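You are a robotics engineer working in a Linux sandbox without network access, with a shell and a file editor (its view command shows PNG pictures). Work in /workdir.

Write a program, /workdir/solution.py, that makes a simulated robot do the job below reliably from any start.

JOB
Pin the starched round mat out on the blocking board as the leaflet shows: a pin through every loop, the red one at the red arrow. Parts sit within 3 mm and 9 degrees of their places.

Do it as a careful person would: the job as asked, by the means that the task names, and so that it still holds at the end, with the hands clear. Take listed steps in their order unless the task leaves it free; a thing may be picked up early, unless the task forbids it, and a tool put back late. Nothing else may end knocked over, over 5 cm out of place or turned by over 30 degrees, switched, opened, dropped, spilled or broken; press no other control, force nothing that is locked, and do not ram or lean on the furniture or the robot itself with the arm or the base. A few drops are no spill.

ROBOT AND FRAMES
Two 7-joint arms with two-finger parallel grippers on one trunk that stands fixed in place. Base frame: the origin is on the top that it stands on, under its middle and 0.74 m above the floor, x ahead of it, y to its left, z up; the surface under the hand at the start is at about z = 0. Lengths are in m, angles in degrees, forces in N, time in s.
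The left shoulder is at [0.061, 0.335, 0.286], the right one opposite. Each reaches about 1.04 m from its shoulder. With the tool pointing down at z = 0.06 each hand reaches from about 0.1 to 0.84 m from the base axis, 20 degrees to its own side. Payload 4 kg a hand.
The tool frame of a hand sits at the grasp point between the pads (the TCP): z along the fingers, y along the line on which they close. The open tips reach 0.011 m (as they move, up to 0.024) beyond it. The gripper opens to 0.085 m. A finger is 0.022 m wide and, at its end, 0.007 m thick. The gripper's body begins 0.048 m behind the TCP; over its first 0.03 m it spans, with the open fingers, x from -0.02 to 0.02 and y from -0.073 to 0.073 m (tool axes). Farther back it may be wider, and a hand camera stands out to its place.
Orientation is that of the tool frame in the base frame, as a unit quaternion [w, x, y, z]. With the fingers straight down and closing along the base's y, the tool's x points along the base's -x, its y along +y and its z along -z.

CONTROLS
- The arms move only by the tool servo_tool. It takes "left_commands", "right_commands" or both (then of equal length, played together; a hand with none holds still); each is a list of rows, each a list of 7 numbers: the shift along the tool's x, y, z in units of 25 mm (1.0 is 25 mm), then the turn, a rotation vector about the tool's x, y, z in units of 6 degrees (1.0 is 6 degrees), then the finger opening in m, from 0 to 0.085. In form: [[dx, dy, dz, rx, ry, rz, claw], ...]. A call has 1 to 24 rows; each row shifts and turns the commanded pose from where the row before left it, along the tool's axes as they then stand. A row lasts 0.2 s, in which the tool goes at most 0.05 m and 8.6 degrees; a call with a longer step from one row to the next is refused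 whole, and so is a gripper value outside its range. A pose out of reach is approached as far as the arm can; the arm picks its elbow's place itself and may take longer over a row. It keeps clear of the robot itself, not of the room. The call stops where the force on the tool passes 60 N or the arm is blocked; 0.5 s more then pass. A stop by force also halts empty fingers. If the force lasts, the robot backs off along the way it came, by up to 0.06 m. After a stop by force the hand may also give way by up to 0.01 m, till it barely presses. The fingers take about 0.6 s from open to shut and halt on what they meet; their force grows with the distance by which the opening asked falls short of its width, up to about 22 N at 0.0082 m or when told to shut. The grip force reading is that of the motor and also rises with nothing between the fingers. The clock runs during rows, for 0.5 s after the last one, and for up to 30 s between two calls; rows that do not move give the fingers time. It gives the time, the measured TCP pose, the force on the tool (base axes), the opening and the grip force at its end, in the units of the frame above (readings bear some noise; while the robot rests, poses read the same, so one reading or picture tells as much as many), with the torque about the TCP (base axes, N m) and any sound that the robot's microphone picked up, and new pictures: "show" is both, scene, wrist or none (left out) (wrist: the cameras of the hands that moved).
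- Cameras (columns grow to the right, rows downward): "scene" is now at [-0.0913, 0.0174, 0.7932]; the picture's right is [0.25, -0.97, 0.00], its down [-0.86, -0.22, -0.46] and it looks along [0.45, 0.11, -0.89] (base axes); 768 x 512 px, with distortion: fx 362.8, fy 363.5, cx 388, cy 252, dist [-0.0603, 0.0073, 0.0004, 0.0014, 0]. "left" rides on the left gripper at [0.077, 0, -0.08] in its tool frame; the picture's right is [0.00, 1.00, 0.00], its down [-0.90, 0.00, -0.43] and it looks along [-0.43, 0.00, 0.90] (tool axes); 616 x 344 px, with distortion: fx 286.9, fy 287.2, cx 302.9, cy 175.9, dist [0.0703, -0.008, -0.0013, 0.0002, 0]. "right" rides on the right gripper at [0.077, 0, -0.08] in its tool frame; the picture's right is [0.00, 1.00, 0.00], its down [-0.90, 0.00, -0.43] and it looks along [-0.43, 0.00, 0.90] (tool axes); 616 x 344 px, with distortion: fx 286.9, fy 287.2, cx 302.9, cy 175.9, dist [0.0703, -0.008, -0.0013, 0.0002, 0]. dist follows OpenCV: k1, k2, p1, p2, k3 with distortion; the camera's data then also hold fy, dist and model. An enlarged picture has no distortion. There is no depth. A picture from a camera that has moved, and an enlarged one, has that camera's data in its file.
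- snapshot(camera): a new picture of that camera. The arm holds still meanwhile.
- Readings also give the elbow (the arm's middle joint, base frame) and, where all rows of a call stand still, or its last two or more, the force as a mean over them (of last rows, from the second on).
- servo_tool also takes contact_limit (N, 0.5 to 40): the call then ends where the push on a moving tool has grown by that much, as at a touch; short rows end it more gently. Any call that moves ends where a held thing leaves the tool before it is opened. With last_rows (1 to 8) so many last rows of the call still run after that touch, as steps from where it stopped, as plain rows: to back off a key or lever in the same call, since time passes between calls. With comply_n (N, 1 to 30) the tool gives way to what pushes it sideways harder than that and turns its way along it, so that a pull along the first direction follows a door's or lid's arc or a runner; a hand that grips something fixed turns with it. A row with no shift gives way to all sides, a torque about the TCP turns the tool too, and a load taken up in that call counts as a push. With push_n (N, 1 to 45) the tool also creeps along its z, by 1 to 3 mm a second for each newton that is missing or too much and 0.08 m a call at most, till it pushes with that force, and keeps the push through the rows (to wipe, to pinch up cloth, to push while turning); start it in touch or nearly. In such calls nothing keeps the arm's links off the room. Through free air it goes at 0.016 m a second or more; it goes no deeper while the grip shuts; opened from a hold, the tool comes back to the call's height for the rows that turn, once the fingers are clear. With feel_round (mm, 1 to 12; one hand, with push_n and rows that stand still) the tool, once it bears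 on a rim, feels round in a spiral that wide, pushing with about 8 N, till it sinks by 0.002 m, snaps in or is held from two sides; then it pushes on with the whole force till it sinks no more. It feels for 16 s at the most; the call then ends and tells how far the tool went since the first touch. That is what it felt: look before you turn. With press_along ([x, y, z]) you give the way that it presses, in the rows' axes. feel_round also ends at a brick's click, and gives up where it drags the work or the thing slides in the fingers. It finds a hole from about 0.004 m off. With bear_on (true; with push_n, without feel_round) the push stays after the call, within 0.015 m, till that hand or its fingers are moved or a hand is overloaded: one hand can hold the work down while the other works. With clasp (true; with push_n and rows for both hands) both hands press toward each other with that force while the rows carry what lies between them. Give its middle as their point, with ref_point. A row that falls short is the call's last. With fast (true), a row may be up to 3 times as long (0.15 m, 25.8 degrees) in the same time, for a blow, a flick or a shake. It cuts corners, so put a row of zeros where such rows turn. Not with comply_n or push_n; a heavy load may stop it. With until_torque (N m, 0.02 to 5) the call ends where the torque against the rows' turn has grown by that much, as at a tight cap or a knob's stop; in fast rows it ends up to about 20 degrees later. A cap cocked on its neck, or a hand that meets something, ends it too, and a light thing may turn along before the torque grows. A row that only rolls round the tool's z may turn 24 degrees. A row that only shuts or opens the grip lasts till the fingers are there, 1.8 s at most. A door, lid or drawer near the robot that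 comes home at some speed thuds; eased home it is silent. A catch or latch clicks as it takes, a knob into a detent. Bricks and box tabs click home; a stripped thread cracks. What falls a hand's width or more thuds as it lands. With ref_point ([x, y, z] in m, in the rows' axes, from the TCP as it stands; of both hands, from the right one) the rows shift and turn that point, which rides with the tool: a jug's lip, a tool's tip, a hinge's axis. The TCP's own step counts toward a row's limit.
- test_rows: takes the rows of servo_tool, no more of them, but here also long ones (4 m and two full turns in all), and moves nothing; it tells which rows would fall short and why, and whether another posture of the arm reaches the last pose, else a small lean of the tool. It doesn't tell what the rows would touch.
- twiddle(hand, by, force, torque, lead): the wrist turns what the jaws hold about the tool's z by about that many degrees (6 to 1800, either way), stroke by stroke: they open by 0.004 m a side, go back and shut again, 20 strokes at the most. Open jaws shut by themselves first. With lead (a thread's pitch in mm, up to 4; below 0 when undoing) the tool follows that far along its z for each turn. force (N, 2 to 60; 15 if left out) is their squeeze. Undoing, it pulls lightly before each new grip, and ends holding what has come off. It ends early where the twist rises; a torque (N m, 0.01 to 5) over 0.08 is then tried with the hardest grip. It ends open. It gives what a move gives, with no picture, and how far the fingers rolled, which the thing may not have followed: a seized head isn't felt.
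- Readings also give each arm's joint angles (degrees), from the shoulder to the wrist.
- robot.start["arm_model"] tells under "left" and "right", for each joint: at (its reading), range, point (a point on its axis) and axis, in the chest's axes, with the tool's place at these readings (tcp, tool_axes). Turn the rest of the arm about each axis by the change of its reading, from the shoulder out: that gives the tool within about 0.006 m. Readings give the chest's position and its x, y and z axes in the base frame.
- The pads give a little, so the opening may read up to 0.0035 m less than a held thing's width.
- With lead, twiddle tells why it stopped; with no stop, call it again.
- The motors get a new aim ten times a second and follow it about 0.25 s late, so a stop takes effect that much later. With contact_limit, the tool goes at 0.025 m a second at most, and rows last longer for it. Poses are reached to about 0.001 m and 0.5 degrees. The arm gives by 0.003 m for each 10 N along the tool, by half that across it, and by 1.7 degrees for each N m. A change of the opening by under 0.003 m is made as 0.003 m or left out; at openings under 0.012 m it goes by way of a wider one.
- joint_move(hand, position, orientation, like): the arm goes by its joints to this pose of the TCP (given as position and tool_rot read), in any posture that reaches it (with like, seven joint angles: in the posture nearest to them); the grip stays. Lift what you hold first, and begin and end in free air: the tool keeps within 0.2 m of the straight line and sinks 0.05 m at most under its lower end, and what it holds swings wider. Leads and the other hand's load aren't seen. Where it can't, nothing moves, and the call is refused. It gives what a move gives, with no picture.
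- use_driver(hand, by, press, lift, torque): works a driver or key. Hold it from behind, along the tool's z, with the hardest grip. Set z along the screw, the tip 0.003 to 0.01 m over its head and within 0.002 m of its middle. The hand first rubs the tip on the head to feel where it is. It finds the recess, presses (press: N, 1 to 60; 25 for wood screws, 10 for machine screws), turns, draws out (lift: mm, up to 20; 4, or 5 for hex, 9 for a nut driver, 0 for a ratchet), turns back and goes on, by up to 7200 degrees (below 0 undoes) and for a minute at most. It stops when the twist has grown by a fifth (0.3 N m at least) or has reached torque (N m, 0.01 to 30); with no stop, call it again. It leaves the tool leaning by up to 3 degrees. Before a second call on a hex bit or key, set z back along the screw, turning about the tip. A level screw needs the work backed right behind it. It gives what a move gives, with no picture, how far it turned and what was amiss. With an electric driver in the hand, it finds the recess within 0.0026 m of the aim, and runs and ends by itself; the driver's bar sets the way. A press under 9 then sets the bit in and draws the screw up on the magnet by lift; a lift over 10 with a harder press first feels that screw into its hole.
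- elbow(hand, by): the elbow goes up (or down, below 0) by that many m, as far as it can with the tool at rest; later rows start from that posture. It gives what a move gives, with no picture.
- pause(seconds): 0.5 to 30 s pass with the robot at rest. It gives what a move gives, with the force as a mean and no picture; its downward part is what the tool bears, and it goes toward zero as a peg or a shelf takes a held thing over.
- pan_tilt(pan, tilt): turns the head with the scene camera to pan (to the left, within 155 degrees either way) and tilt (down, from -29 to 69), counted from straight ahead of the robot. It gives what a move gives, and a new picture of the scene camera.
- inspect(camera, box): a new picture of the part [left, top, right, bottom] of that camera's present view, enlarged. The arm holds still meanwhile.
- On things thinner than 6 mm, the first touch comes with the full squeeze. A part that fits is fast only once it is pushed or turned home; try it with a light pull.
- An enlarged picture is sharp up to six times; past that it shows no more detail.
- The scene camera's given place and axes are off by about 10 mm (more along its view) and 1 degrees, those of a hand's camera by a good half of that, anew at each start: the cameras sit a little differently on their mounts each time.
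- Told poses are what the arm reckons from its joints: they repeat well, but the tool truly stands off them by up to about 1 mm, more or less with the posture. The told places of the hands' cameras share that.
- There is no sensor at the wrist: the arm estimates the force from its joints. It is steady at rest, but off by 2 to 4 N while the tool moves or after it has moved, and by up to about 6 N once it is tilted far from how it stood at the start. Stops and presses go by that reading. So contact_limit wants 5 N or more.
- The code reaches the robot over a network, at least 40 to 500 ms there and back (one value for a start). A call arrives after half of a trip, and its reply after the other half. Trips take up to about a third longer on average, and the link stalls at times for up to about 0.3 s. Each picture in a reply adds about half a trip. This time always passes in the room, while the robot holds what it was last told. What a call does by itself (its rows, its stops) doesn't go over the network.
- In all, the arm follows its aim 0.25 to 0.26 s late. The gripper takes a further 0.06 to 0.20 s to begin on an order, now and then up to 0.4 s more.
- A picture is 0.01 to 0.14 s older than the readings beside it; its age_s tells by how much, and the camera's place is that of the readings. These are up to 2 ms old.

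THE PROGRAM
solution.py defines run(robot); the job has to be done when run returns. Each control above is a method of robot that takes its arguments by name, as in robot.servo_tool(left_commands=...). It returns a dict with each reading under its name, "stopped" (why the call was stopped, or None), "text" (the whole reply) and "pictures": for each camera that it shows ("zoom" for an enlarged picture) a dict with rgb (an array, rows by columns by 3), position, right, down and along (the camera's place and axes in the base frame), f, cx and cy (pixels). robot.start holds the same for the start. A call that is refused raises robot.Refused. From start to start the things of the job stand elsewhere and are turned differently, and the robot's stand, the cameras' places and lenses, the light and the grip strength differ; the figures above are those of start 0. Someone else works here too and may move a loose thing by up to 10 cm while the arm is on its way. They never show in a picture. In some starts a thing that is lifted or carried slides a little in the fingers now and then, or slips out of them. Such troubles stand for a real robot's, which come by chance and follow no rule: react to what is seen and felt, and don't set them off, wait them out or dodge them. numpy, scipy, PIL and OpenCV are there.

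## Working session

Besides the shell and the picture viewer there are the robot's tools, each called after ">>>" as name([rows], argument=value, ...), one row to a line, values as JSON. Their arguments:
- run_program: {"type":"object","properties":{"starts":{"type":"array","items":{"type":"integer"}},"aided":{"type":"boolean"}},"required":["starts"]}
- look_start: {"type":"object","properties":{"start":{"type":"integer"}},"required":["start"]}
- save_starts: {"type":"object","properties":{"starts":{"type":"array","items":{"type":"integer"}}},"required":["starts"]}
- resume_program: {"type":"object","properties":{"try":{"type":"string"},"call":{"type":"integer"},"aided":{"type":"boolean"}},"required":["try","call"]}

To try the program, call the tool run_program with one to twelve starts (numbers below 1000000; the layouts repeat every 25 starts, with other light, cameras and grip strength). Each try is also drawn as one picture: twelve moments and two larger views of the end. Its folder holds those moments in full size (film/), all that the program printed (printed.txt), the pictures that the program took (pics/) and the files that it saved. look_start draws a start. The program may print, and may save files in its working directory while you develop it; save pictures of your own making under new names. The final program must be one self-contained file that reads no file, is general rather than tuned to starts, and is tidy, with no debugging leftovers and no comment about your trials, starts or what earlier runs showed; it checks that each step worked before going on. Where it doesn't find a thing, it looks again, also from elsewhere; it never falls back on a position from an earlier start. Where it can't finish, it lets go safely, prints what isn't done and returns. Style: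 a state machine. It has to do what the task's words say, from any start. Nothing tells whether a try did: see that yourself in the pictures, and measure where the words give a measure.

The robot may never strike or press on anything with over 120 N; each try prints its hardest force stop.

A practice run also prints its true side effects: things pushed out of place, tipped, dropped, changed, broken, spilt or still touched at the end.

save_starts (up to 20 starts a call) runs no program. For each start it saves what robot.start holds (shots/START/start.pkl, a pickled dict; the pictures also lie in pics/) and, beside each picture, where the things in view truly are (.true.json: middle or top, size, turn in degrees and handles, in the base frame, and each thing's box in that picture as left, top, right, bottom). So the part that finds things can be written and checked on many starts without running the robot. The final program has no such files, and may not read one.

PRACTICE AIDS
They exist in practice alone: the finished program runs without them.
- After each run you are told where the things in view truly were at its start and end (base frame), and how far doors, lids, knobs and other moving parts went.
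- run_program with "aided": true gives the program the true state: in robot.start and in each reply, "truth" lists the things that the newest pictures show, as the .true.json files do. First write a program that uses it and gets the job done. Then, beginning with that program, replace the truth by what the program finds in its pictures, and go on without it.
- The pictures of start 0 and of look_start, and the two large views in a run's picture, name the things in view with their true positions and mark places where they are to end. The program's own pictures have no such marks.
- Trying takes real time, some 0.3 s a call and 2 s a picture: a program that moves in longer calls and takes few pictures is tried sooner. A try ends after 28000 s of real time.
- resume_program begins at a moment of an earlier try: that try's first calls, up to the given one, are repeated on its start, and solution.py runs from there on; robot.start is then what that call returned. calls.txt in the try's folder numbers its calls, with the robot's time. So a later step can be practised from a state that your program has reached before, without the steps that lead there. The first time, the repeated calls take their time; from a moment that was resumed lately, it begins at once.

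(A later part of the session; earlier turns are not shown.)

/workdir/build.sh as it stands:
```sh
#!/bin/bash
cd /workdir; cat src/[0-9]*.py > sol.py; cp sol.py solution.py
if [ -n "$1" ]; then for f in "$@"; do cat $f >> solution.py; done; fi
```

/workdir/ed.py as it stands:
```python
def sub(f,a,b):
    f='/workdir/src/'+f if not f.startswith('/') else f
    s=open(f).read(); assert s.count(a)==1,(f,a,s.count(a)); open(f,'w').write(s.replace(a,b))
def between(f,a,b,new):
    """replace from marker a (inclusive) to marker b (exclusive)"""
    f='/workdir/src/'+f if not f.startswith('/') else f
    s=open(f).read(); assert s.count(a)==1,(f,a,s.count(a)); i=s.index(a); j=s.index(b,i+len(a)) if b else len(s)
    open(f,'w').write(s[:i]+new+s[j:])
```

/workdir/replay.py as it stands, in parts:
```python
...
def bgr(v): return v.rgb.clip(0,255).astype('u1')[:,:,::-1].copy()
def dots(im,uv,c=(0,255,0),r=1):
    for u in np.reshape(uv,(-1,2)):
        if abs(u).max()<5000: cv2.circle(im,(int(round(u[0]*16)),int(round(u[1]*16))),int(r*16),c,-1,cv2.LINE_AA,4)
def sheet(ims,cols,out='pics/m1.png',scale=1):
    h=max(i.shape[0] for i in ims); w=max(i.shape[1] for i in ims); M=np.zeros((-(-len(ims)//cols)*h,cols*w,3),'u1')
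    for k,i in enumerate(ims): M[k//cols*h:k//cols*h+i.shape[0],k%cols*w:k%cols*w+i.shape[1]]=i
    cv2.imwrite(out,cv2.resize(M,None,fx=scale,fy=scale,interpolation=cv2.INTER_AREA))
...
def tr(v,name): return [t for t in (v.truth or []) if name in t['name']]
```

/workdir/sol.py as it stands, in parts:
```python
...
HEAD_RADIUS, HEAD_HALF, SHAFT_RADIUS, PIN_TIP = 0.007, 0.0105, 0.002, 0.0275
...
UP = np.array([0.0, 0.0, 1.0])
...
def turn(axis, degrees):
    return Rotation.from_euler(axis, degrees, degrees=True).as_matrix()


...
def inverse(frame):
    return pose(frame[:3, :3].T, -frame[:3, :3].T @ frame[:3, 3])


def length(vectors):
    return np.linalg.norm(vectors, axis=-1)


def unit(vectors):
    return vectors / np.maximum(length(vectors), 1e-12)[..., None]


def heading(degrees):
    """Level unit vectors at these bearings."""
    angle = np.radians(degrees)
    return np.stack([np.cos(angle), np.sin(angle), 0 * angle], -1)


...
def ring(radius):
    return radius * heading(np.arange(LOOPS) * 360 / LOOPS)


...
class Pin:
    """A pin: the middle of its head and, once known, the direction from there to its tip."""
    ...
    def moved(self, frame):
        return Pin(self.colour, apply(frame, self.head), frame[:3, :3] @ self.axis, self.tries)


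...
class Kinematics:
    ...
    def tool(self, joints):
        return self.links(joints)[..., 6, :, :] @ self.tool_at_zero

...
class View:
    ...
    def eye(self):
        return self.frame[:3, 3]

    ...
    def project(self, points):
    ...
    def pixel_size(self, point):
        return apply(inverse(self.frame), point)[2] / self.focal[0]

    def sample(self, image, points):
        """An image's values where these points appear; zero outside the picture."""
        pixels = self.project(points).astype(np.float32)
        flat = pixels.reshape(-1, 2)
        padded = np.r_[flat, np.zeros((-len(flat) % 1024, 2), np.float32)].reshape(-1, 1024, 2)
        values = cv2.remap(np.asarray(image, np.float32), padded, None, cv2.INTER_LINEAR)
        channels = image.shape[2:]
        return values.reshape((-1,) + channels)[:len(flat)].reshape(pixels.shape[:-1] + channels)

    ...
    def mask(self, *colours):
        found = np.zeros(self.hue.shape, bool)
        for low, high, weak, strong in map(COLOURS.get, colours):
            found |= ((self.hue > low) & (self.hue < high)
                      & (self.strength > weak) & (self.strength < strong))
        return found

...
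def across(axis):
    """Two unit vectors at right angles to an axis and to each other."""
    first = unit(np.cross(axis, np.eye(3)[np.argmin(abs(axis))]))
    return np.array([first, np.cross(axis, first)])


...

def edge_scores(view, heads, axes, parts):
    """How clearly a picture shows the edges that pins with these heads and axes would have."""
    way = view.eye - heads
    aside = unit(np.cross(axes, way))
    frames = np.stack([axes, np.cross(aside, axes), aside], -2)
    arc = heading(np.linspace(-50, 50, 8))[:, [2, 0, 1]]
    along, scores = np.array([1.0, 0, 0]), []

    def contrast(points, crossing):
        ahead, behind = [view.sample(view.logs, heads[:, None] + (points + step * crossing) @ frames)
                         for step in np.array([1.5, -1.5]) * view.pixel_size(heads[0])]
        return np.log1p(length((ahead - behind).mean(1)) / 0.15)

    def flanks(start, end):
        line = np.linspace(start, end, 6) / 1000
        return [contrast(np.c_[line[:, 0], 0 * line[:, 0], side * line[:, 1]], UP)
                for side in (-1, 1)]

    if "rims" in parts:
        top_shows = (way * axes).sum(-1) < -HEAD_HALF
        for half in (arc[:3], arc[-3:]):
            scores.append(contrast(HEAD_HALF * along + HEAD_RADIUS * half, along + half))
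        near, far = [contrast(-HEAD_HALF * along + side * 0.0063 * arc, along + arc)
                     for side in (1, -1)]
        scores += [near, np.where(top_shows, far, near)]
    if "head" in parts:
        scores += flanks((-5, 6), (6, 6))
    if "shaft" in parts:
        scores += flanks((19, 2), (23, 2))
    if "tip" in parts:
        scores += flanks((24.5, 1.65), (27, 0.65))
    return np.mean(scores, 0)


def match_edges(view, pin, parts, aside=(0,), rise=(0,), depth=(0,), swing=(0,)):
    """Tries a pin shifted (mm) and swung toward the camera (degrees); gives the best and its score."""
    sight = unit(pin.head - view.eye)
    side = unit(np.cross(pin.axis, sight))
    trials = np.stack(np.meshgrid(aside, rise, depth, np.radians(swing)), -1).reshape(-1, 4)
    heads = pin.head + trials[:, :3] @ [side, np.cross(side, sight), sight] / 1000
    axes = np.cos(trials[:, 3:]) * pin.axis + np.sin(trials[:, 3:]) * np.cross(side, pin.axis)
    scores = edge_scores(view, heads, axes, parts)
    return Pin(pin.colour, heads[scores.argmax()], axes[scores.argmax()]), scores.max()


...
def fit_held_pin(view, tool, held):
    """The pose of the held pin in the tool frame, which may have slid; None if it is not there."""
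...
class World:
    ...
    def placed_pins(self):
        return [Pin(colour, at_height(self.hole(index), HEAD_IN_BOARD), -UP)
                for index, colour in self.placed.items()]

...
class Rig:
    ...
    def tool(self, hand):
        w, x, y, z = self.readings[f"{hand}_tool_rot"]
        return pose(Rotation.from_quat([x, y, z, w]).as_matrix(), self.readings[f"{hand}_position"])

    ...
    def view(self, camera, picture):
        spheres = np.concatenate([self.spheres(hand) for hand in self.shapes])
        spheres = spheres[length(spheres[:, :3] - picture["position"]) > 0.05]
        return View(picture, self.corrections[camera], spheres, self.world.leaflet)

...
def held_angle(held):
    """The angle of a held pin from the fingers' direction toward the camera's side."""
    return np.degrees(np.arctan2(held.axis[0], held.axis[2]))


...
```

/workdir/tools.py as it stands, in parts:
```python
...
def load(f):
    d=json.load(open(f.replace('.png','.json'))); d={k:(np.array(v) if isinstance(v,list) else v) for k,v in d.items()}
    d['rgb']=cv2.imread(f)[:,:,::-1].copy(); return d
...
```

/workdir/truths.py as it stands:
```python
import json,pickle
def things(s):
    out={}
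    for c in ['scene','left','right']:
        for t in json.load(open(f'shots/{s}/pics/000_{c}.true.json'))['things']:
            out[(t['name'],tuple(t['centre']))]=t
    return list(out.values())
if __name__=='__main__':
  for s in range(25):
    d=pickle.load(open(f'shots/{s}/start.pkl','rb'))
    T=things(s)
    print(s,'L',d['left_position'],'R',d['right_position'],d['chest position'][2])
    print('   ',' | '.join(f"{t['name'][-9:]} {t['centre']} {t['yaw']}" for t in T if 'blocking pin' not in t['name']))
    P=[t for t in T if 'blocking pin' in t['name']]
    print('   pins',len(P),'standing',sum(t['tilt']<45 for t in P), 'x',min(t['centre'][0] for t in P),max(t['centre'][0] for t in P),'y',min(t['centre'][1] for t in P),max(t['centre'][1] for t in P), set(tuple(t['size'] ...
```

```bash
cd /workdir && export OMP_NUM_THREADS=1 OPENBLAS_NUM_THREADS=1 && python3 - <<'EOF'
from ed import *
between('55_held.py','def edge_scores','def match_edges','''def edge_scores(view, heads, axes, parts):
    """How clearly a picture shows the edges that pins with these heads and axes would have."""
    way = view.eye - heads
    aside = unit(np.cross(axes, way))
    frames = np.stack([axes, np.cross(aside, axes), aside], -2) / 1000
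    step, scores = 1500 * view.pixel_size(heads[0]), []

    def contrast(first, second):
        """Compares two rows of points, given in mm along the pin, toward the camera and aside."""
        a, b = [view.sample(view.logs, heads[:, None] + row @ frames) for row in (first, second)]
        return length((a - b).mean(1))

    for part, side in itertools.product(FLANKS.keys() & parts, (-1, 1)):
        line = np.linspace(*FLANKS[part], 6) * [1, 0, side]
        scores.append(contrast(line + step * UP, line - step * UP))
    if "ends" in parts:
        arc = heading(np.linspace(-50, 50, 8))[:, [2, 0, 1]]
        rise = (unit(way + HEAD_HALF * axes) * -axes).sum(-1)[:, None, None]
        down = step * (np.sqrt(1 - rise ** 2) * [1, 0, 0] + rise * [0, 1, 0])
        foot, near = 7 * arc + [10.5, 0, 0], 6.3 * arc - [10.5, 0, 0]
        far = np.where(rise > 0, near * [1, -1, 1], near)
        inset = (far - near) * step / np.maximum(11 * rise, 2 * step)
        scores += [contrast(half + down, half - down) for half in (foot[:3], foot[-3:])]
        scores += [contrast(near + down, near + inset) + contrast(far - inset, far - down)] * 2
    return np.log1p(np.array(scores) / 0.15).mean(0)


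''')
s=open('src/55_held.py').read()
open('src/55_held.py','w').write('''# Straight stretches of a pin's outline: their two ends as (place toward the tip, 0, radius) in mm.
FLANKS = {"waist": ((-5, 0, 6), (6, 0, 6)), "shaft": ((19, 0, 2), (23, 0, 2)),
          "tip": ((24.5, 0, 1.65), (27, 0, 0.7))}


'''+s.replace('"rims"','"ends"'))
EOF
./build.sh && cat > t_held2.py <<'EOF'
from replay import *
from sol import *
import time
V,W=pickle.load(open('/tmp/vw.pkl','rb'))
t=time.time()
for i,v in enumerate(V):
    held=Pin(**v.snap['held']); p=held.moved(v.tool)
    T=min(tr(v,'blocking pin'),key=lambda t:length(np.array(t['centre'])-p.head))
    az=unit(v.tool[:3,0]*[1,1,0])
    c=p.head+0.0085*p.axis; d=(np.array(T['centre'])-c)*1000
    s=f"{i} a{held_angle(held):.0f} T {d@az:.1f} {d[2]:.1f} t{T['tilt']} |"
    F=fit_held_pin(v,v.tool,held)
    for f,sc in F[:1+(F[1][1]>F[0][1]+0.01)]:
        d=(f.tip-p.tip)*1000; s+=f" {d@az:.1f} {d[2]:.1f} {held_angle(f.moved(inverse(v.tool)))-held_angle(held):.1f} s{sc:.2f} |"
    print(s)
print(time.time()-t)
EOF
python3 t_held2.py
```

```text
0 a40 T 0.1 -0.7 t0 | -1.0 0.0 -0.0 s2.63 |
1 a45 T 0.7 -1.3 t0 | -0.2 -0.5 1.5 s2.44 | 0.0 -0.6 3.0 s2.48 |
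2 a40 T 0.5 -0.8 t0 | 0.0 -0.1 0.0 s2.72 |
3 a16 T 1.2 -0.2 t4 | 0.8 1.5 -2.5 s1.80 | 3.2 3.4 26.0 s2.06 |
4 a17 T 0.6 0.5 t2 | 0.6 1.6 -1.5 s1.69 | 5.5 5.9 26.5 s1.98 |
5 a17 T 0.8 -0.4 t1 | 1.5 1.5 -1.0 s2.01 | 4.7 4.1 28.5 s2.13 |
6 a40 T 0.4 -0.8 t0 | -0.2 -0.6 1.0 s2.70 |
7 a40 T -0.2 -1.7 t0 | -0.4 -0.6 0.5 s2.24 |
8 a40 T -0.3 -0.6 t0 | -0.9 -0.7 2.5 s2.47 | -1.9 -1.2 4.0 s2.49 |
9 a45 T -0.2 -0.5 t0 | -1.0 0.1 1.5 s2.61 |
10 a40 T -0.8 -1.3 t0 | -1.0 -0.6 2.0 s2.86 |
11 a24 T -0.1 1.3 t4 | -2.1 0.1 -2.5 s2.18 |
12 a45 T -0.7 -0.5 t1 | -0.2 -0.4 1.5 s2.77 |
13 a18 T 1.0 1.1 t1 | 1.7 1.6 -0.5 s2.18 |
14 a17 T 0.7 0.6 t2 | -0.3 -1.1 0.5 s1.86 | 8.5 6.9 23.0 s1.95 |
15 a40 T 0.1 -1.3 t0 | -0.4 -0.9 0.5 s2.81 |
16 a40 T 0.6 -0.7 t0 | 0.7 0.1 0.5 s2.54 | -0.2 -0.4 2.5 s2.55 |
17 a40 T 0.2 0.1 t0 | 0.6 0.7 0.5 s2.78 |
18 a40 T 0.5 0.3 t0 | -0.8 -0.4 2.5 s2.65 |
19 a40 T 0.8 -0.9 t0 | 0.5 0.2 0.0 s2.53 |
20 a16 T -0.2 0.0 t3 | -0.5 0.7 -2.0 s1.81 | 3.6 4.6 24.5 s2.12 |
21 a45 T -0.4 0.1 t0 | -1.0 -0.1 0.5 s2.48 |
22 a40 T 0.1 -0.2 t0 | -0.2 -0.2 0.5 s2.45 |
23 a40 T 0.2 -0.3 t0 | -0.7 -0.9 3.5 s2.44 | -1.6 -1.3 4.0 s2.46 |
24 a40 T -0.0 -0.2 t0 | -0.5 -0.1 0.5 s2.40 | -1.7 -1.1 4.0 s2.43 |
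25 a40 T -0.3 -0.6 t0 | -0.3 0.1 -0.5 s2.42 | -1.0 -0.9 4.0 s2.45 |
26 a40 T -0.5 -0.0 t0 | -0.0 -0.0 1.0 s2.45 | -1.2 -0.8 4.0 s2.47 |
27 a40 T -0.3 -0.4 t0 | -0.2 -0.3 0.5 s2.43 |
28 a40 T -0.1 0.2 t1 | -0.3 0.2 0.5 s2.44 |
29 a45 T 0.3 0.1 t0 | -0.5 0.0 0.0 s2.59 |
30 a17 T 0.5 -0.2 t1 | 0.6 0.0 0.0 s1.96 | 6.3 5.3 27.5 s2.08 |
31 a13 T -0.3 0.1 t2 | -1.1 -0.1 -0.5 s1.86 | 1.8 2.6 25.5 s2.01 |
32 a17 T 0.5 0.4 t0 | 0.7 1.6 -2.0 s1.95 | 6.3 5.6 28.5 s2.10 |
33 a40 T -0.1 0.3 t0 | -0.5 0.3 -1.0 s2.51 |
34 a45 T 0.4 -0.2 t0 | -0.5 -0.4 1.5 s2.71 |
35 a45 T -0.1 0.4 t0 | -0.5 0.0 1.0 s2.62 |
36 a45 T 0.3 -1.1 t0 | -0.2 -0.8 1.5 s2.62 |
37 a16 T 0.3 -0.8 t4 | -1.9 -0.2 -3.0 s1.81 | 3.4 3.9 27.5 s2.08 |
38 a45 T 0.3 -1.3 t0 | -0.5 -0.7 2.0 s2.80 |
39 a40 T -1.9 -1.5 t1 | -2.7 -0.4 -0.5 s2.38 | -3.5 -1.1 2.5 s2.47 |
40 a40 T -2.7 -2.0 t1 | -2.9 -0.4 -1.0 s2.26 | -4.2 -1.2 2.0 s2.33 |
41 a40 T -2.6 -1.5 t1 | -3.5 -0.1 -2.0 s2.22 | -4.7 -1.1 2.0 s2.24 |
42 a40 T -2.2 -1.0 t1 | -2.5 -0.4 -0.5 s2.36 | -3.5 -1.1 2.5 s2.44 |
43 a40 T -2.0 -1.7 t1 | -2.2 -0.5 0.5 s2.28 | -3.0 -0.9 3.0 s2.37 |
44 a40 T -2.1 -1.4 t1 | -2.7 -0.5 -0.5 s2.31 | -2.7 -1.0 3.0 s2.41 |
45 a18 T 1.2 0.6 t2 | 0.7 1.7 -2.5 s1.83 | 8.9 8.0 21.0 s2.03 |
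46 a40 T -1.9 -1.5 t1 | -1.6 -1.3 1.5 s2.25 | -2.4 -1.7 3.0 s2.31 |
47 a40 T -2.0 -1.7 t1 | -3.6 -0.5 -3.0 s2.17 | -2.7 -1.5 3.5 s2.22 |
48 a40 T 0.6 -0.3 t0 | -1.0 -0.3 2.0 s2.59 |
49 a45 T -0.6 -1.2 t0 | -0.8 -0.5 1.5 s2.63 |
50 a45 T -0.1 -2.3 t0 | -0.9 -1.5 -0.5 s2.55 | -0.5 -1.6 1.5 s2.61 |
51 a45 T 0.5 -0.7 t0 | -0.8 0.5 1.5 s2.62 |
52 a45 T -0.3 -0.5 t0 | -1.0 -0.2 1.5 s2.67 |
53 a40 T -0.0 -1.8 t0 | -0.9 -1.4 3.0 s2.77 |
54 a48 T 0.2 -0.5 t1 | 0.3 -0.6 2.0 s2.46 |
55 a45 T -0.7 0.3 t0 | -0.8 0.6 1.0 s2.63 |
56 a17 T 0.4 0.5 t1 | 1.6 1.2 -0.5 s1.68 | 7.5 6.4 24.5 s1.99 |
57 a45 T -0.2 -0.1 t0 | -0.3 0.1 1.5 s2.80 |
58 a17 T 1.8 0.8 t1 | 1.6 1.0 -1.5 s2.07 |
59 a17 T 1.0 0.7 t2 | 0.9 0.7 -1.5 s1.73 | 6.2 5.5 25.0 s2.03 |
60 a40 T 0.1 -0.6 t1 | -0.7 -0.9 3.0 s2.52 |
61 a40 T 0.4 0.8 t0 | 0.1 0.8 -1.0 s2.59 |
62 a45 T 0.1 0.9 t1 | -0.4 0.7 1.0 s2.54 |
63 a45 T 0.4 -0.1 t1 | -0.3 -0.4 2.0 s2.36 |
64 a40 T 0.0 -1.0 t0 | -0.5 -0.2 1.0 s2.67 | -1.2 -0.7 3.0 s2.71 |
65 a45 T -0.3 -0.6 t0 | -0.7 -0.6 1.0 s2.29 |
66 a16 T 0.1 0.4 t3 | -2.3 -1.2 -1.5 s2.09 | -4.1 -3.3 0.0 s2.13 |
67 a40 T 0.7 -0.3 t0 | -0.2 -0.2 -1.0 s2.61 |
68 a45 T -0.0 -1.4 t0 | -0.7 -0.9 1.5 s2.65 |
69 a40 T -0.2 0.1 t0 | -0.8 -0.5 3.0 s2.41 |
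70 a40 T 0.6 -0.7 t0 | -0.7 -0.9 3.5 s2.42 | -1.7 -1.2 3.5 s2.45 |
71 a40 T -0.0 -0.1 t0 | -1.0 -0.8 3.0 s2.52 | -1.9 -1.1 3.5 s2.55 |
72 a45 T -0.2 -0.5 t0 | -0.3 -0.1 2.5 s2.58 |
73 a40 T 0.6 -0.7 t0 | -1.0 -0.5 3.0 s2.29 | -1.5 -0.7 3.0 s2.30 |
11.87975811958313
```

```bash
cd /workdir && export OMP_NUM_THREADS=1 OPENBLAS_NUM_THREADS=1 && cat > t_held3.py <<'EOF'
from replay import *
from sol import *
V,W=pickle.load(open('/tmp/vw.pkl','rb'))
ims=[]
for i in (3,4,20,56):
    v=V[i]; held=Pin(**v.snap['held'])
    for f,sc in fit_held_pin(v,v.tool,held):
        im=(255*(bgr(v)/255.)**0.6).astype('u1'); im=cv2.resize(im,None,fx=2,fy=2)
        c=heading(np.arange(0,360,15))[:,:2]@across(f.axis)
        for pl,r in ((10.5,7),(-10.5,6.3),(23.5,2)):
            dots(im,v.project(f.head+pl/1000*f.axis+r/1000*c)*2+.5,(0,255,0),1)
        ims.append(im[:,416:816])
sheet(ims,4,scale=0.8)
EOF
python3 t_held3.py
```

```text
(no output)
```

View /workdir/pics/m1.png

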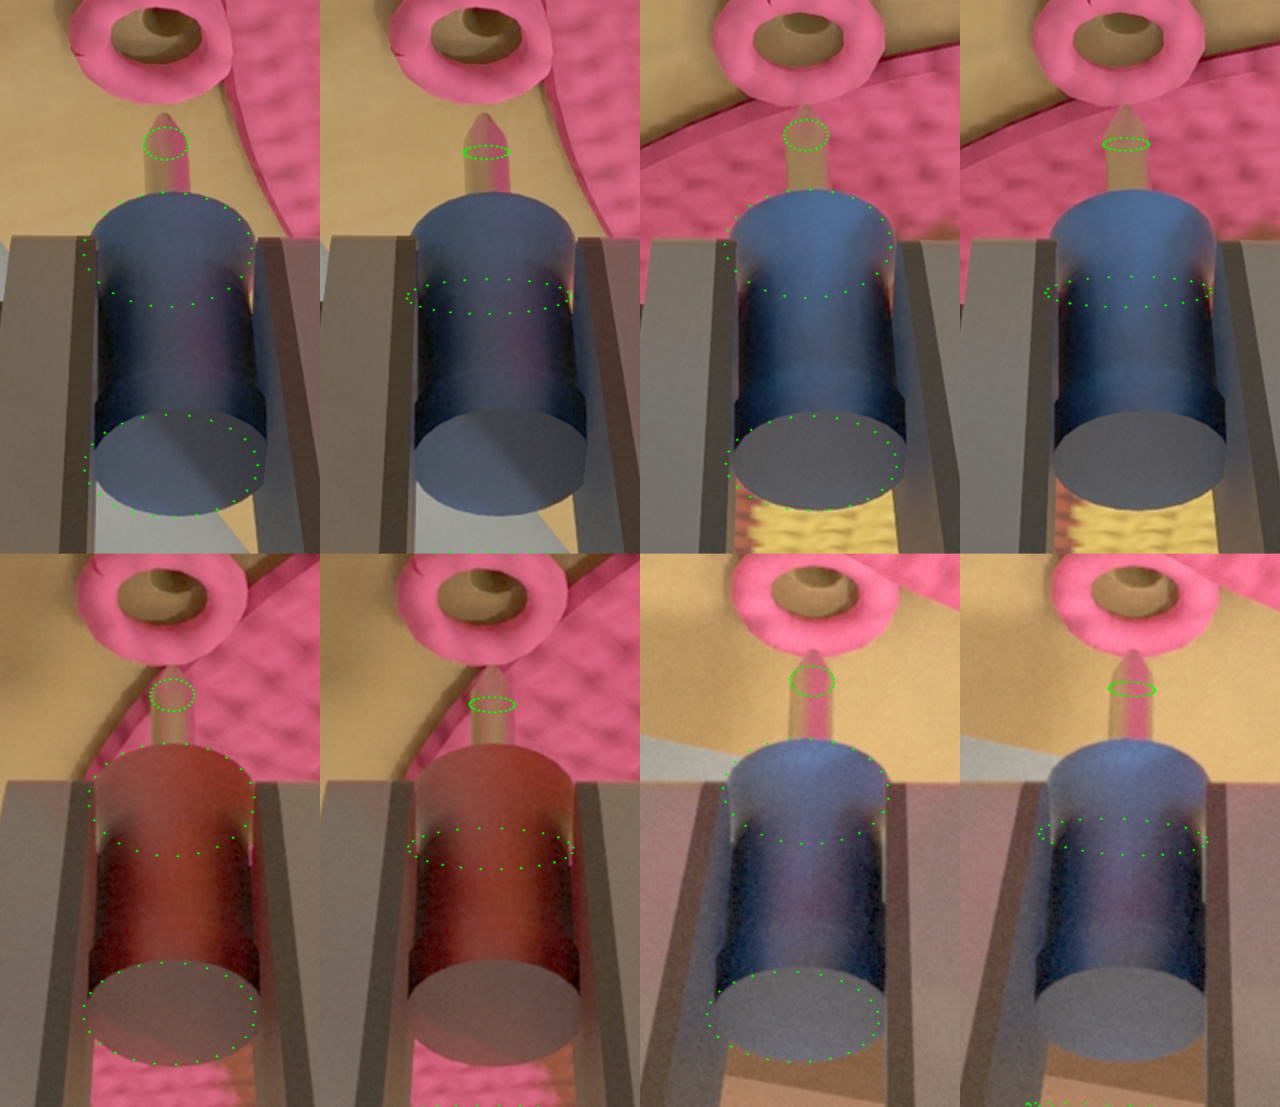

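```bash
cd /workdir && export OMP_NUM_THREADS=1 OPENBLAS_NUM_THREADS=1 && python3 - <<'EOF'
from ed import *
sub('55_held.py','return length((a - b).mean(1))','return length(((a - b) * (np.minimum(a, b) > 1.3)).mean(1))')
between('55_held.py','def match_edges',None,'''def match_edges(view, pin, parts, aside=0, rise=0, depth=0, skew=0, swing=0):
    """The best of a pin's variants and its score, by the edges of the parts that are named.

    As the camera sees it, the pin is shifted aside, up and away, its head alone is shifted aside
    (all in mm), and it is swung toward the camera (degrees).
    """
    sight = unit(pin.head - view.eye)
    side = unit(np.cross(pin.axis, sight))
    aside, rise, depth, skew, swing = np.reshape(
        np.meshgrid(aside, rise, depth, skew, np.radians(swing)), (5, -1, 1))
    heads = pin.head + ((aside + skew) * side + rise * np.cross(side, sight) + depth * sight) / 1000
    axes = unit(np.cos(swing) * pin.axis + np.sin(swing) * np.cross(side, pin.axis)
                - skew / 22 * side)
    scores = edge_scores(view, heads, axes, parts)
    return Pin(pin.colour, heads[scores.argmax()], axes[scores.argmax()]), scores.max()


def steps(half, step):
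    return np.arange(-half, half + step / 2, step)


def fit_held_pin(view, tool, held):
    """The pose of the held pin in the tool frame, which may have slid; None if it is not there."""
    guess, _ = match_edges(view, held.moved(tool), ["shaft"], aside=steps(2, 0.05))
    fits = []
    for rise, depth, swing in ((1.2, 1.5, 2), (9, 7.5, 30)):
        pin, _ = match_edges(view, guess, ["ends", "tip"], rise=steps(rise, 0.3),
                             depth=steps(depth, 1.5), swing=steps(swing, 2))
        pin, _ = match_edges(view, pin, ["ends"], rise=steps(0.3, 0.1), skew=steps(1.5, 0.25))
        fits.append(match_edges(view, pin, ["ends", "tip"], rise=steps(0.3, 0.075),
                                depth=steps(1.5, 0.25), swing=steps(1.5, 0.5)))
    return fits
''')
sub('30_view.py','values = cv2.remap(np.asarray(image, np.float32), padded, None, cv2.INTER_LINEAR)','values = cv2.remap(np.asarray(image, np.float32), padded, None, cv2.INTER_LINEAR,\n                           borderMode=border)')
sub('30_view.py','def sample(self, image, points):\n        """An image\'s values where these points appear; zero outside the picture."""','def sample(self, image, points, border=cv2.BORDER_CONSTANT):\n        """An image\'s values where these points appear; by default zero outside the picture."""')
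sub('55_held.py','return length(((a - b) * (np.minimum(a, b) > 1.3)).mean(1))','return length((a - b).mean(1))')
sub('55_held.py','a, b = [view.sample(view.logs, heads[:, None] + row @ frames) for row in (first, second)]','a, b = [view.sample(view.logs, heads[:, None] + row @ frames, cv2.BORDER_REPLICATE)\n                for row in (first, second)]')
EOF
./build.sh; cat > t_held2.py <<'EOF'
from replay import *
from sol import *
import time
V,W=pickle.load(open('/tmp/vw.pkl','rb'))
rng=np.random.default_rng(0); R=[]; P=[]
for i,v in enumerate(V):
    held=Pin(**v.snap['held']); p=held.moved(v.tool)
    T=min(tr(v,'blocking pin'),key=lambda t:length(np.array(t['centre'])-p.head))
    az=unit(v.tool[:3,0]*[1,1,0]); B=np.array([az,np.cross(UP,az),UP])
    def err(f): return B@(f.head+0.0085*f.axis-np.array(T['centre']))*1000
    F=fit_held_pin(v,v.tool,held)
    R.append(np.r_[err(p),err(F[0][0]),err(F[1][0]),F[0][1],F[1][1]-F[0][1]])
    if length(err(F[1][0]))>2 or F[1][1]-F[0][1]>0.08: print(i,round(held_angle(held)),R[-1].round(2))
    a=rng.uniform(-12,12); h2=Pin(held.colour,held.head+rng.uniform(-.003,.003,3)*[1,0,1],turn('y',a)@held.axis)
    F=fit_held_pin(v,v.tool,h2); P.append(np.r_[length(err(h2.moved(v.tool))),length(err(F[1][0])),F[0][1],F[1][1]-F[0][1]])
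R=np.array(R); print(R.mean(0).round(2)); print(R.std(0).round(2)); print(R[:,-2].min())
P=np.array(P); print(np.percentile(P,[0,10,50,90,100],axis=0).round(2))
EOF
python3 t_held2.py
```

```text
1 45 [-0.75 -0.25  1.3  -1.46 -0.83  0.75 -1.72 -0.84  0.64  2.46  0.03]
7 40 [ 0.22 -0.75  1.75 -0.6  -1.38  1.13 -3.99 -1.5  -0.09  2.29 -0.03]
8 40 [ 0.32 -0.77  0.64 -1.12 -1.62  0.11 -3.38 -1.69 -0.74  2.51  0.01]
15 40 [-0.14 -1.04  1.31 -2.56 -1.4  -0.19 -2.56 -1.4  -0.19  2.81  0.  ]
18 40 [-0.51 -0.54 -0.27 -2.1  -0.56 -0.66 -2.1  -0.56 -0.66  2.65  0.  ]
23 40 [-0.16 -0.15  0.27 -0.78 -0.9  -0.11 -3.38 -0.89 -1.12  2.45  0.01]
24 40 [ 0.03 -0.38  0.17 -0.3  -0.78  0.19 -2.74 -0.78 -0.86  2.41  0.02]
25 40 [ 0.33 -0.31  0.57  0.24 -0.71  0.65 -1.95 -0.72 -0.35  2.43  0.01]
26 40 [ 0.53 -0.71  0.01  0.33 -1.07  0.11 -1.53 -1.08 -0.7   2.45  0.01]
27 40 [ 0.31 -0.59  0.37 -0.31 -1.3  -0.   -2.18 -1.3  -0.81  2.42  0.  ]
31 13 [ 0.32 -0.07 -0.11 -1.81 -0.68 -1.55 -1.8  -0.67 -1.55  2.14  0.01]
37 16 [-0.3   0.22  0.78 -2.14  0.1  -0.29 -2.14  0.1  -0.29  1.97  0.  ]
39 40 [ 1.86 -0.43  1.48 -0.69 -0.99  1.04 -2.42 -0.78  0.41  2.39  0.08]
41 40 [ 2.61  0.26  1.53 -0.55 -0.48  1.39 -2.77 -0.24  0.45  2.23  0.01]
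42 40 [ 2.17  0.29  1.   -0.13 -0.01  0.58 -2.18  0.09 -0.1   2.36  0.08]
43 40 [ 2.03  0.05  1.68 -0.72 -0.76  1.09 -2.19 -0.56  0.63  2.29  0.08]
44 40 [ 2.13  0.33  1.38 -0.4   0.12  0.86 -1.8   0.16  0.22  2.31  0.1 ]
47 40 [ 2.   -0.36  1.7  -0.24 -0.62  0.91 -1.98 -0.56  0.3   2.18  0.06]
48 40 [-0.64 -0.45  0.34 -3.23 -0.85 -0.27 -3.23 -0.85 -0.27  2.61  0.  ]
51 45 [-0.49 -0.15  0.67 -1.83 -0.65  1.15 -1.83 -0.65  1.15  2.62  0.  ]
53 40 [ 0.04 -0.12  1.85 -1.85 -0.66  0.43 -1.85 -0.66  0.43  2.77  0.  ]
60 40 [-0.11 -0.63  0.59 -2.06 -1.04 -0.38 -1.82 -1.05 -0.3   2.51  0.01]
64 40 [-0.04 -0.44  0.98 -0.62 -0.45  0.78 -2.49 -0.35  0.16  2.66  0.05]
66 16 [-0.06 -0.52 -0.41 -2.28 -0.81 -1.94 -3.85 -0.69 -3.39  2.11  0.05]
69 40 [ 0.17  0.35 -0.15 -2.08  0.03 -0.83 -2.08  0.03 -0.83  2.4   0.  ]
70 40 [-0.58 -0.04  0.66 -2.94 -0.3  -0.41 -3.42 -0.27 -0.54  2.44  0.01]
71 40 [ 0.01  0.1   0.13 -2.34  0.23 -0.83 -3.07  0.27 -1.03  2.53  0.01]
73 40 [-0.58 -0.08  0.73 -3.07 -0.14  0.02 -3.07 -0.14  0.04  2.3   0.01]
[ 0.06 -0.24  0.44 -0.76 -0.69  0.27 -1.21 -0.68  0.11  2.42  0.01]
[0.88 0.39 0.79 0.97 0.42 0.72 1.26 0.43 0.75 0.27 0.03]
1.754123568534851
[[ 0.26  0.33  0.46 -0.01]
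 [ 1.37  1.11  0.99  0.  ]
 [ 2.49  1.62  1.95  0.47]
 [ 4.1   2.84  2.59  1.42]
 [ 6.16  3.71  2.83  2.12]]
```

```bash
cd /workdir && export OMP_NUM_THREADS=1 OPENBLAS_NUM_THREADS=1 && python3 - <<'EOF'
from ed import *
between('55_held.py','def fit_held_pin',None,'''def fit_held_pin(view, tool, held):
    """The held pin in the tool frame: as it was unless it has clearly slid; None if unclear."""
    guess, _ = match_edges(view, held.moved(tool), ["shaft"], aside=steps(2, 0.05))
    fits = []
    for rise, depth, swing in ((1.2, 1.5, 2), (9, 7.5, 30)):
        pin, _ = match_edges(view, guess, ["ends", "tip"], rise=steps(rise, 0.3),
                             depth=steps(depth, 1.5), swing=steps(swing, 2))
        pin, _ = match_edges(view, pin, ["ends"], rise=steps(0.3, 0.1), skew=steps(1.5, 0.25))
        fits.append(match_edges(view, pin, ["ends", "tip"], rise=steps(0.3, 0.075),
                                depth=steps(1, 0.25), swing=steps(1.5, 0.5)))
    (_, unmoved), (pin, slid) = fits
    if max(unmoved, slid) < 1.3:
        return None
    return held if slid < unmoved + 0.2 else pin.moved(inverse(tool))


def standing_height(view, seated):
    """How far a pin stands above its seat in a hole; None if no pin stands there."""
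    pin, score = match_edges(view, seated, ["ends", "waist"], aside=steps(2, 0.2),
                             rise=steps(7, 0.2) + 4.5, skew=steps(1, 1), swing=steps(3, 3))
    ray = unit(pin.head - view.eye)
    height = view.eye[2] + ray[2] * length((seated.head - view.eye)[:2]) / length(ray[:2])
    return height - seated.head[2], score
''')
EOF
./build.sh; cat > t_chk.py <<'EOF'
from replay import *
from sol import *
import time
V,W=pickle.load(open('/tmp/vw.pkl','rb'))
R=[];t=time.time()
for i,v in enumerate(W):
    idx=list(v.world.placed)[-1]; p=v.world.placed_pins()[-1]
    T=min(tr(v,'blocking pin'),key=lambda t:length(np.array(t['centre'])-p.head))
    h,s=standing_height(v,p)
    side=unit(np.cross(UP,p.head-v.eye))
    neg=[standing_height(v,Pin(p.colour,p.head+k*side,p.axis))[1] for k in (-0.02,0.02)]
    top=v.sample(v.mask(p.colour),p.head+0.0105*UP+ring(0.003)).mean()
    R.append([h*1000,s,*neg,top,np.degrees(np.arcsin(unit(v.eye-p.head)[2])),T['foot_top_z'][1]*1000])
R=np.array(R); print(np.percentile(R,[0,5,25,50,75,95,100],axis=0).round(2)); print(time.time()-t)
EOF
python3 t_chk.py
```

```text
[[-0.14  1.44  0.61  0.61  0.   14.23 45.  ]
 [ 0.3   1.61  0.66  0.67  0.1  15.02 45.  ]
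 [ 0.74  1.77  0.8   0.8   1.   16.63 45.  ]
 [ 1.17  1.97  0.92  0.94  1.   20.61 45.  ]
 [ 1.55  2.13  1.05  1.03  1.   38.88 45.  ]
 [ 2.01  2.23  1.23  1.16  1.   46.16 45.  ]
 [ 2.64  2.35  1.34  1.27  1.   49.56 45.  ]]
16.997116327285767
```

```bash
cd /workdir && cat runs/011_start*/printed.txt | grep -v check_pin | cut -c1-260 | sort | uniq -c; cat calls.py; cat plansim.py; cat ev.py
```

```text
      1 done 1
      2 done 2
      1 done 3
      1 done 5
      1 done 6
      1 grip_pin: stopped in row 4 (left hand): the held thing left the tool; the commanded pose is now the measured one
      5 grip_pin: the fingers missed the pin
      1 grip_pin: the pin has moved
      1 grip_pin: there is no room to grip the pin
      1 inspect_pin: no place to look from
      3 inspect_pin: the pin is no longer there
      1 real 801 cpu 42
      1 real 853 cpu 40
      1 real 887 cpu 45
      1 real 890 cpu 39
      1 real 896 cpu 60
      1 real 954 cpu 45
      6 set_pin: joint_move was refused: it found no way there; nothing moved
      1 set_pin: the pin did not go in
import pickle,sys,numpy as np
from scipy.spatial.transform import Rotation as R
L=pickle.load(open(sys.argv[1]+'/log.pkl','rb')); h=sys.argv[4] if len(sys.argv)>4 else 'left'
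for i in range(int(sys.argv[2]),min(int(sys.argv[3])+1,len(L))):
    n,kw,r=L[i]
    if isinstance(r,str): print(i,n,'REFUSED',r); continue
    if h+'_position' not in r: print(i,n,kw.get('camera')); continue
    w,x,y,z=r[h+'_tool_rot']; M=R.from_quat([x,y,z,w]).as_matrix()
    az=np.degrees(np.arctan2(M[1,1],M[0,1]))+90; ln=np.degrees(np.arcsin(M[2,0]))
    rows=kw.get(h+'_commands')
    snd=[l for l in r['text'].split('\n') if 'sound' in l or 'heard' in l]
    print(i,n[:5],r['t'],r[h+'_position'],f'az{az:.0f} ln{ln:.0f}','F',r[h+'_wrist_force'],'gap',r[h+'_finger_gap'],'rows',rows and len(rows),kw.get('contact_limit',''),(r['stopped'] or '')[:70],*snd)
import sys,pickle,time,numpy as np
from sol import *
from truths import things
class FR:
    class Refused(Exception): pass
    def __init__(s,st): s.start=st; s.t=0; s.carry=0; s.hi=0; s.nj=0
    def rep(s,h,q,T):
        x,y,z,w=Rotation.from_matrix(T[:3,:3]).as_quat()
        return {h+'_position':T[:3,3],h+'_tool_rot':[w,x,y,z],h+'_joint angles':q,'stopped':None}
    def joint_move(s,hand,position,orientation,like):
        w,x,y,z=orientation; T=pose(Rotation.from_quat([x,y,z,w]).as_matrix(),position)
        s.t+=1+abs(np.array(like)-s.rig.joints(hand)).max()/22
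        if s.job.arm.load is not None: s.nj+=1
        return s.rep(hand,like,T)
    def servo_tool(s,left_commands,contact_limit=None):
        T=s.rig.tool('left'); q=s.rig.joints('left')
        for r in left_commands:
            assert length(np.array(r[:3]))<2 and length(np.array(r[3:6]))<8.6/6
            T=T@nudge(np.r_[np.array(r[:3])*.025,np.radians(r[3:6])*6]); q=s.rig.shapes['left'].refine([q],T,3)[0][0]
            if s.job.arm.load is not None: s.carry+=length(np.array(r[:3]))*.025; s.hi=max(s.hi,T[2,3])
        s.t+=.8+.2*len(left_commands)
        return dict(s.rep('left',q,T),left_finger_gap=max(r[6],s.width))
def setup(st):
    d=pickle.load(open(f'shots/{st}/start.pkl','rb')); r=FR(d); r.width=0; j=Job(r); r.rig=j.rig; r.job=j; w=j.world
    T=things(st); g=lambda n:[t for t in T if n in t['name']][0]
    w.board=level_pose(g('board')['centre'],g('board')['yaw']+90,.02)
    v=j.rig.view('scene',j.rig.lenses['scene'])
    b,_=find_board([v]); b=min((b@pose(turn('z',90*k),0) for k in range(4)),key=lambda s:pose_gap(s,w.board)[1])
    v.frame=w.board@inverse(b)@v.frame
    j.map_room(v)
    spots=apply(w.board,grid(-BOARD_TOP*UP,0.4,0.02)).reshape(-1,3)
    w.bare_table=spots[(spots@w.walls[0][0]>w.walls[0][1]-0.7)&(length(spots-[.061,.335,0])>.1)&(length(spots-[.061,-.335,0])>.1)]
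    try: w.block=level_pose(g('pin block')['centre'],g('pin block')['yaw']+90,.02)
    except IndexError: pass
    w.stand=np.array(g('mat')['centre']); w.mat=mat_goal(w.board,0)
    for t in T:
        if 'blocking pin' in t['name']:
            ax=-UP if t['tilt']<45 else heading(t['yaw']+90.)
            w.loose.append(Pin(t['name'].split()[0],np.array(t['centre'])-0.0085*ax,ax))
    w.other_arm=j.rig.spheres('left'); j.park(j.idle); w.other_arm=j.rig.spheres('right'); j.park(j.arm)
    return j,r
def sim(st):
    c0=time.process_time(); j,r=setup(st); w=j.world; arm=j.arm; out=[]
    arm.grip(SIDE_OPENING)
    for index,colour in PIN_ORDER:
      pins=sorted([p for p in w.loose if p.colour==colour],key=lambda p:(p.tries,length(p.head-w.board[:3,3])))
      if not pins: continue
      pin=pins[0]; s=''; c=r.carry; r.hi=0
      try:
        j.view_from(pin.head,0.19); pin.tries+=1
        for k in range(3):
            grip=j.first_reached(arm,usable_grips(arm,pin,w.hole(index)),lambda g:grip_path(g.tool),'nogrip')
            arm.glide(grip.tool); held=pin.moved(inverse(grip.tool)); r.width=grip.width; arm.grip(0); w.loose.remove(pin)
            arm.load=np.array([[*held.head,0.012],[*held.tip,0.003]]); arm.glide(shifted(arm.aim,LIFT*UP))
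            if ready_to_set(held): s+='S' if pin.axis[2]<-.9 else 'D'; break
            s+='e' if grip.width>.02 else 'v'
            tool=j.first_reached(arm,laying_places(arm,held,w.hole(index)),lambda t:[shifted(t,LIFT*UP),t],'nolay')
            arm.glide(tool); l=held.moved(tool); pin=Pin(colour,at_height(l.head,HEAD_RADIUS),heading(bearing(l.axis)),1); w.loose.append(pin); r.width=0; j.let_go(SIDE_OPENING)
            if len(sys.argv)>1: s+=str(pin.head[:2].round(2))
        hole=w.hole(index)
        az=j.first_reached(arm,setting_azimuths(arm,held,hole),lambda a:setting_path(held,a,hole),'noset')
        for p in setting_path(held,az,hole)[1:3]: arm.glide(p)
        w.placed[index]=colour; r.width=0; j.let_go(SIDE_OPENING)
      except Setback as e:
        s+='!'+str(e)+str(pin.head.round(3)); pin.tries+=1; arm.load=None; r.width=0; arm.grip(SIDE_OPENING)
      out.append(f'{s}{100*(r.carry-c):.0f}/{100*r.hi:.0f}')
    return f"{st} t{r.t:.0f} cpu{time.process_time()-c0:.0f} carry{r.carry:.1f} nj{r.nj} "+' '.join(out)
if __name__=='__main__':
    from multiprocessing import Pool
    for l in Pool(2).imap(sim,[int(a) for a in sys.argv[1:]] or range(25)): print(l,flush=True)
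import pickle,sys,numpy as np
from sol import *
for D in sys.argv[1:]:
    L=pickle.load(open(D+'/log.pkl','rb'))
    T=[r['truth'] for n,kw,r in L if not isinstance(r,str) and r.get('truth') and r['pictures'] and any('board' in t['name'] for t in r['truth'])]
    if not T: print(D,'no truth'); continue
    T=max(T[-4:][::-1],key=lambda T:sum('blocking pin' in t['name'] for t in T))
    g=lambda n:[t for t in T if n in t['name']]
    b=level_pose(g('board')[0]['centre'],g('board')[0]['yaw']+90,.02); H=apply(b,ring(OUTER_RING)); m=g('mat')[0]
    o=[]
    for t in g('blocking pin'):
        d=length((H-t['centre'])[:,:2]); o.append((int(d.argmin()),t['name'][0],round(d.min()*1000,1),t['centre'][2],t['tilt']))
    print(D,'mat',round(length((np.array(m['centre'])-b[:3,3])[:2])*1000,1),len(o),' '.join(f"{a}{c}:{d}/{z*1000:.0f}/{t:.0f}" for a,c,d,z,t in sorted(o)))
```

```bash
cd /workdir && ls shots/0 shots/0/pics; python3 - <<'EOF'
from replay import *
ims=[cv2.imread(glob.glob(f'shots/{s}/pics/*scene.png')[0]) for s in (0,2,5,8,13,24)]
sheet(ims,2)
EOF
```

```text
shots/0:
pics
start.pkl

shots/0/pics:
000_left.json
000_left.png
000_left.true.json
000_right.json
000_right.png
000_right.true.json
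000_scene.json
000_scene.png
000_scene.true.json
```

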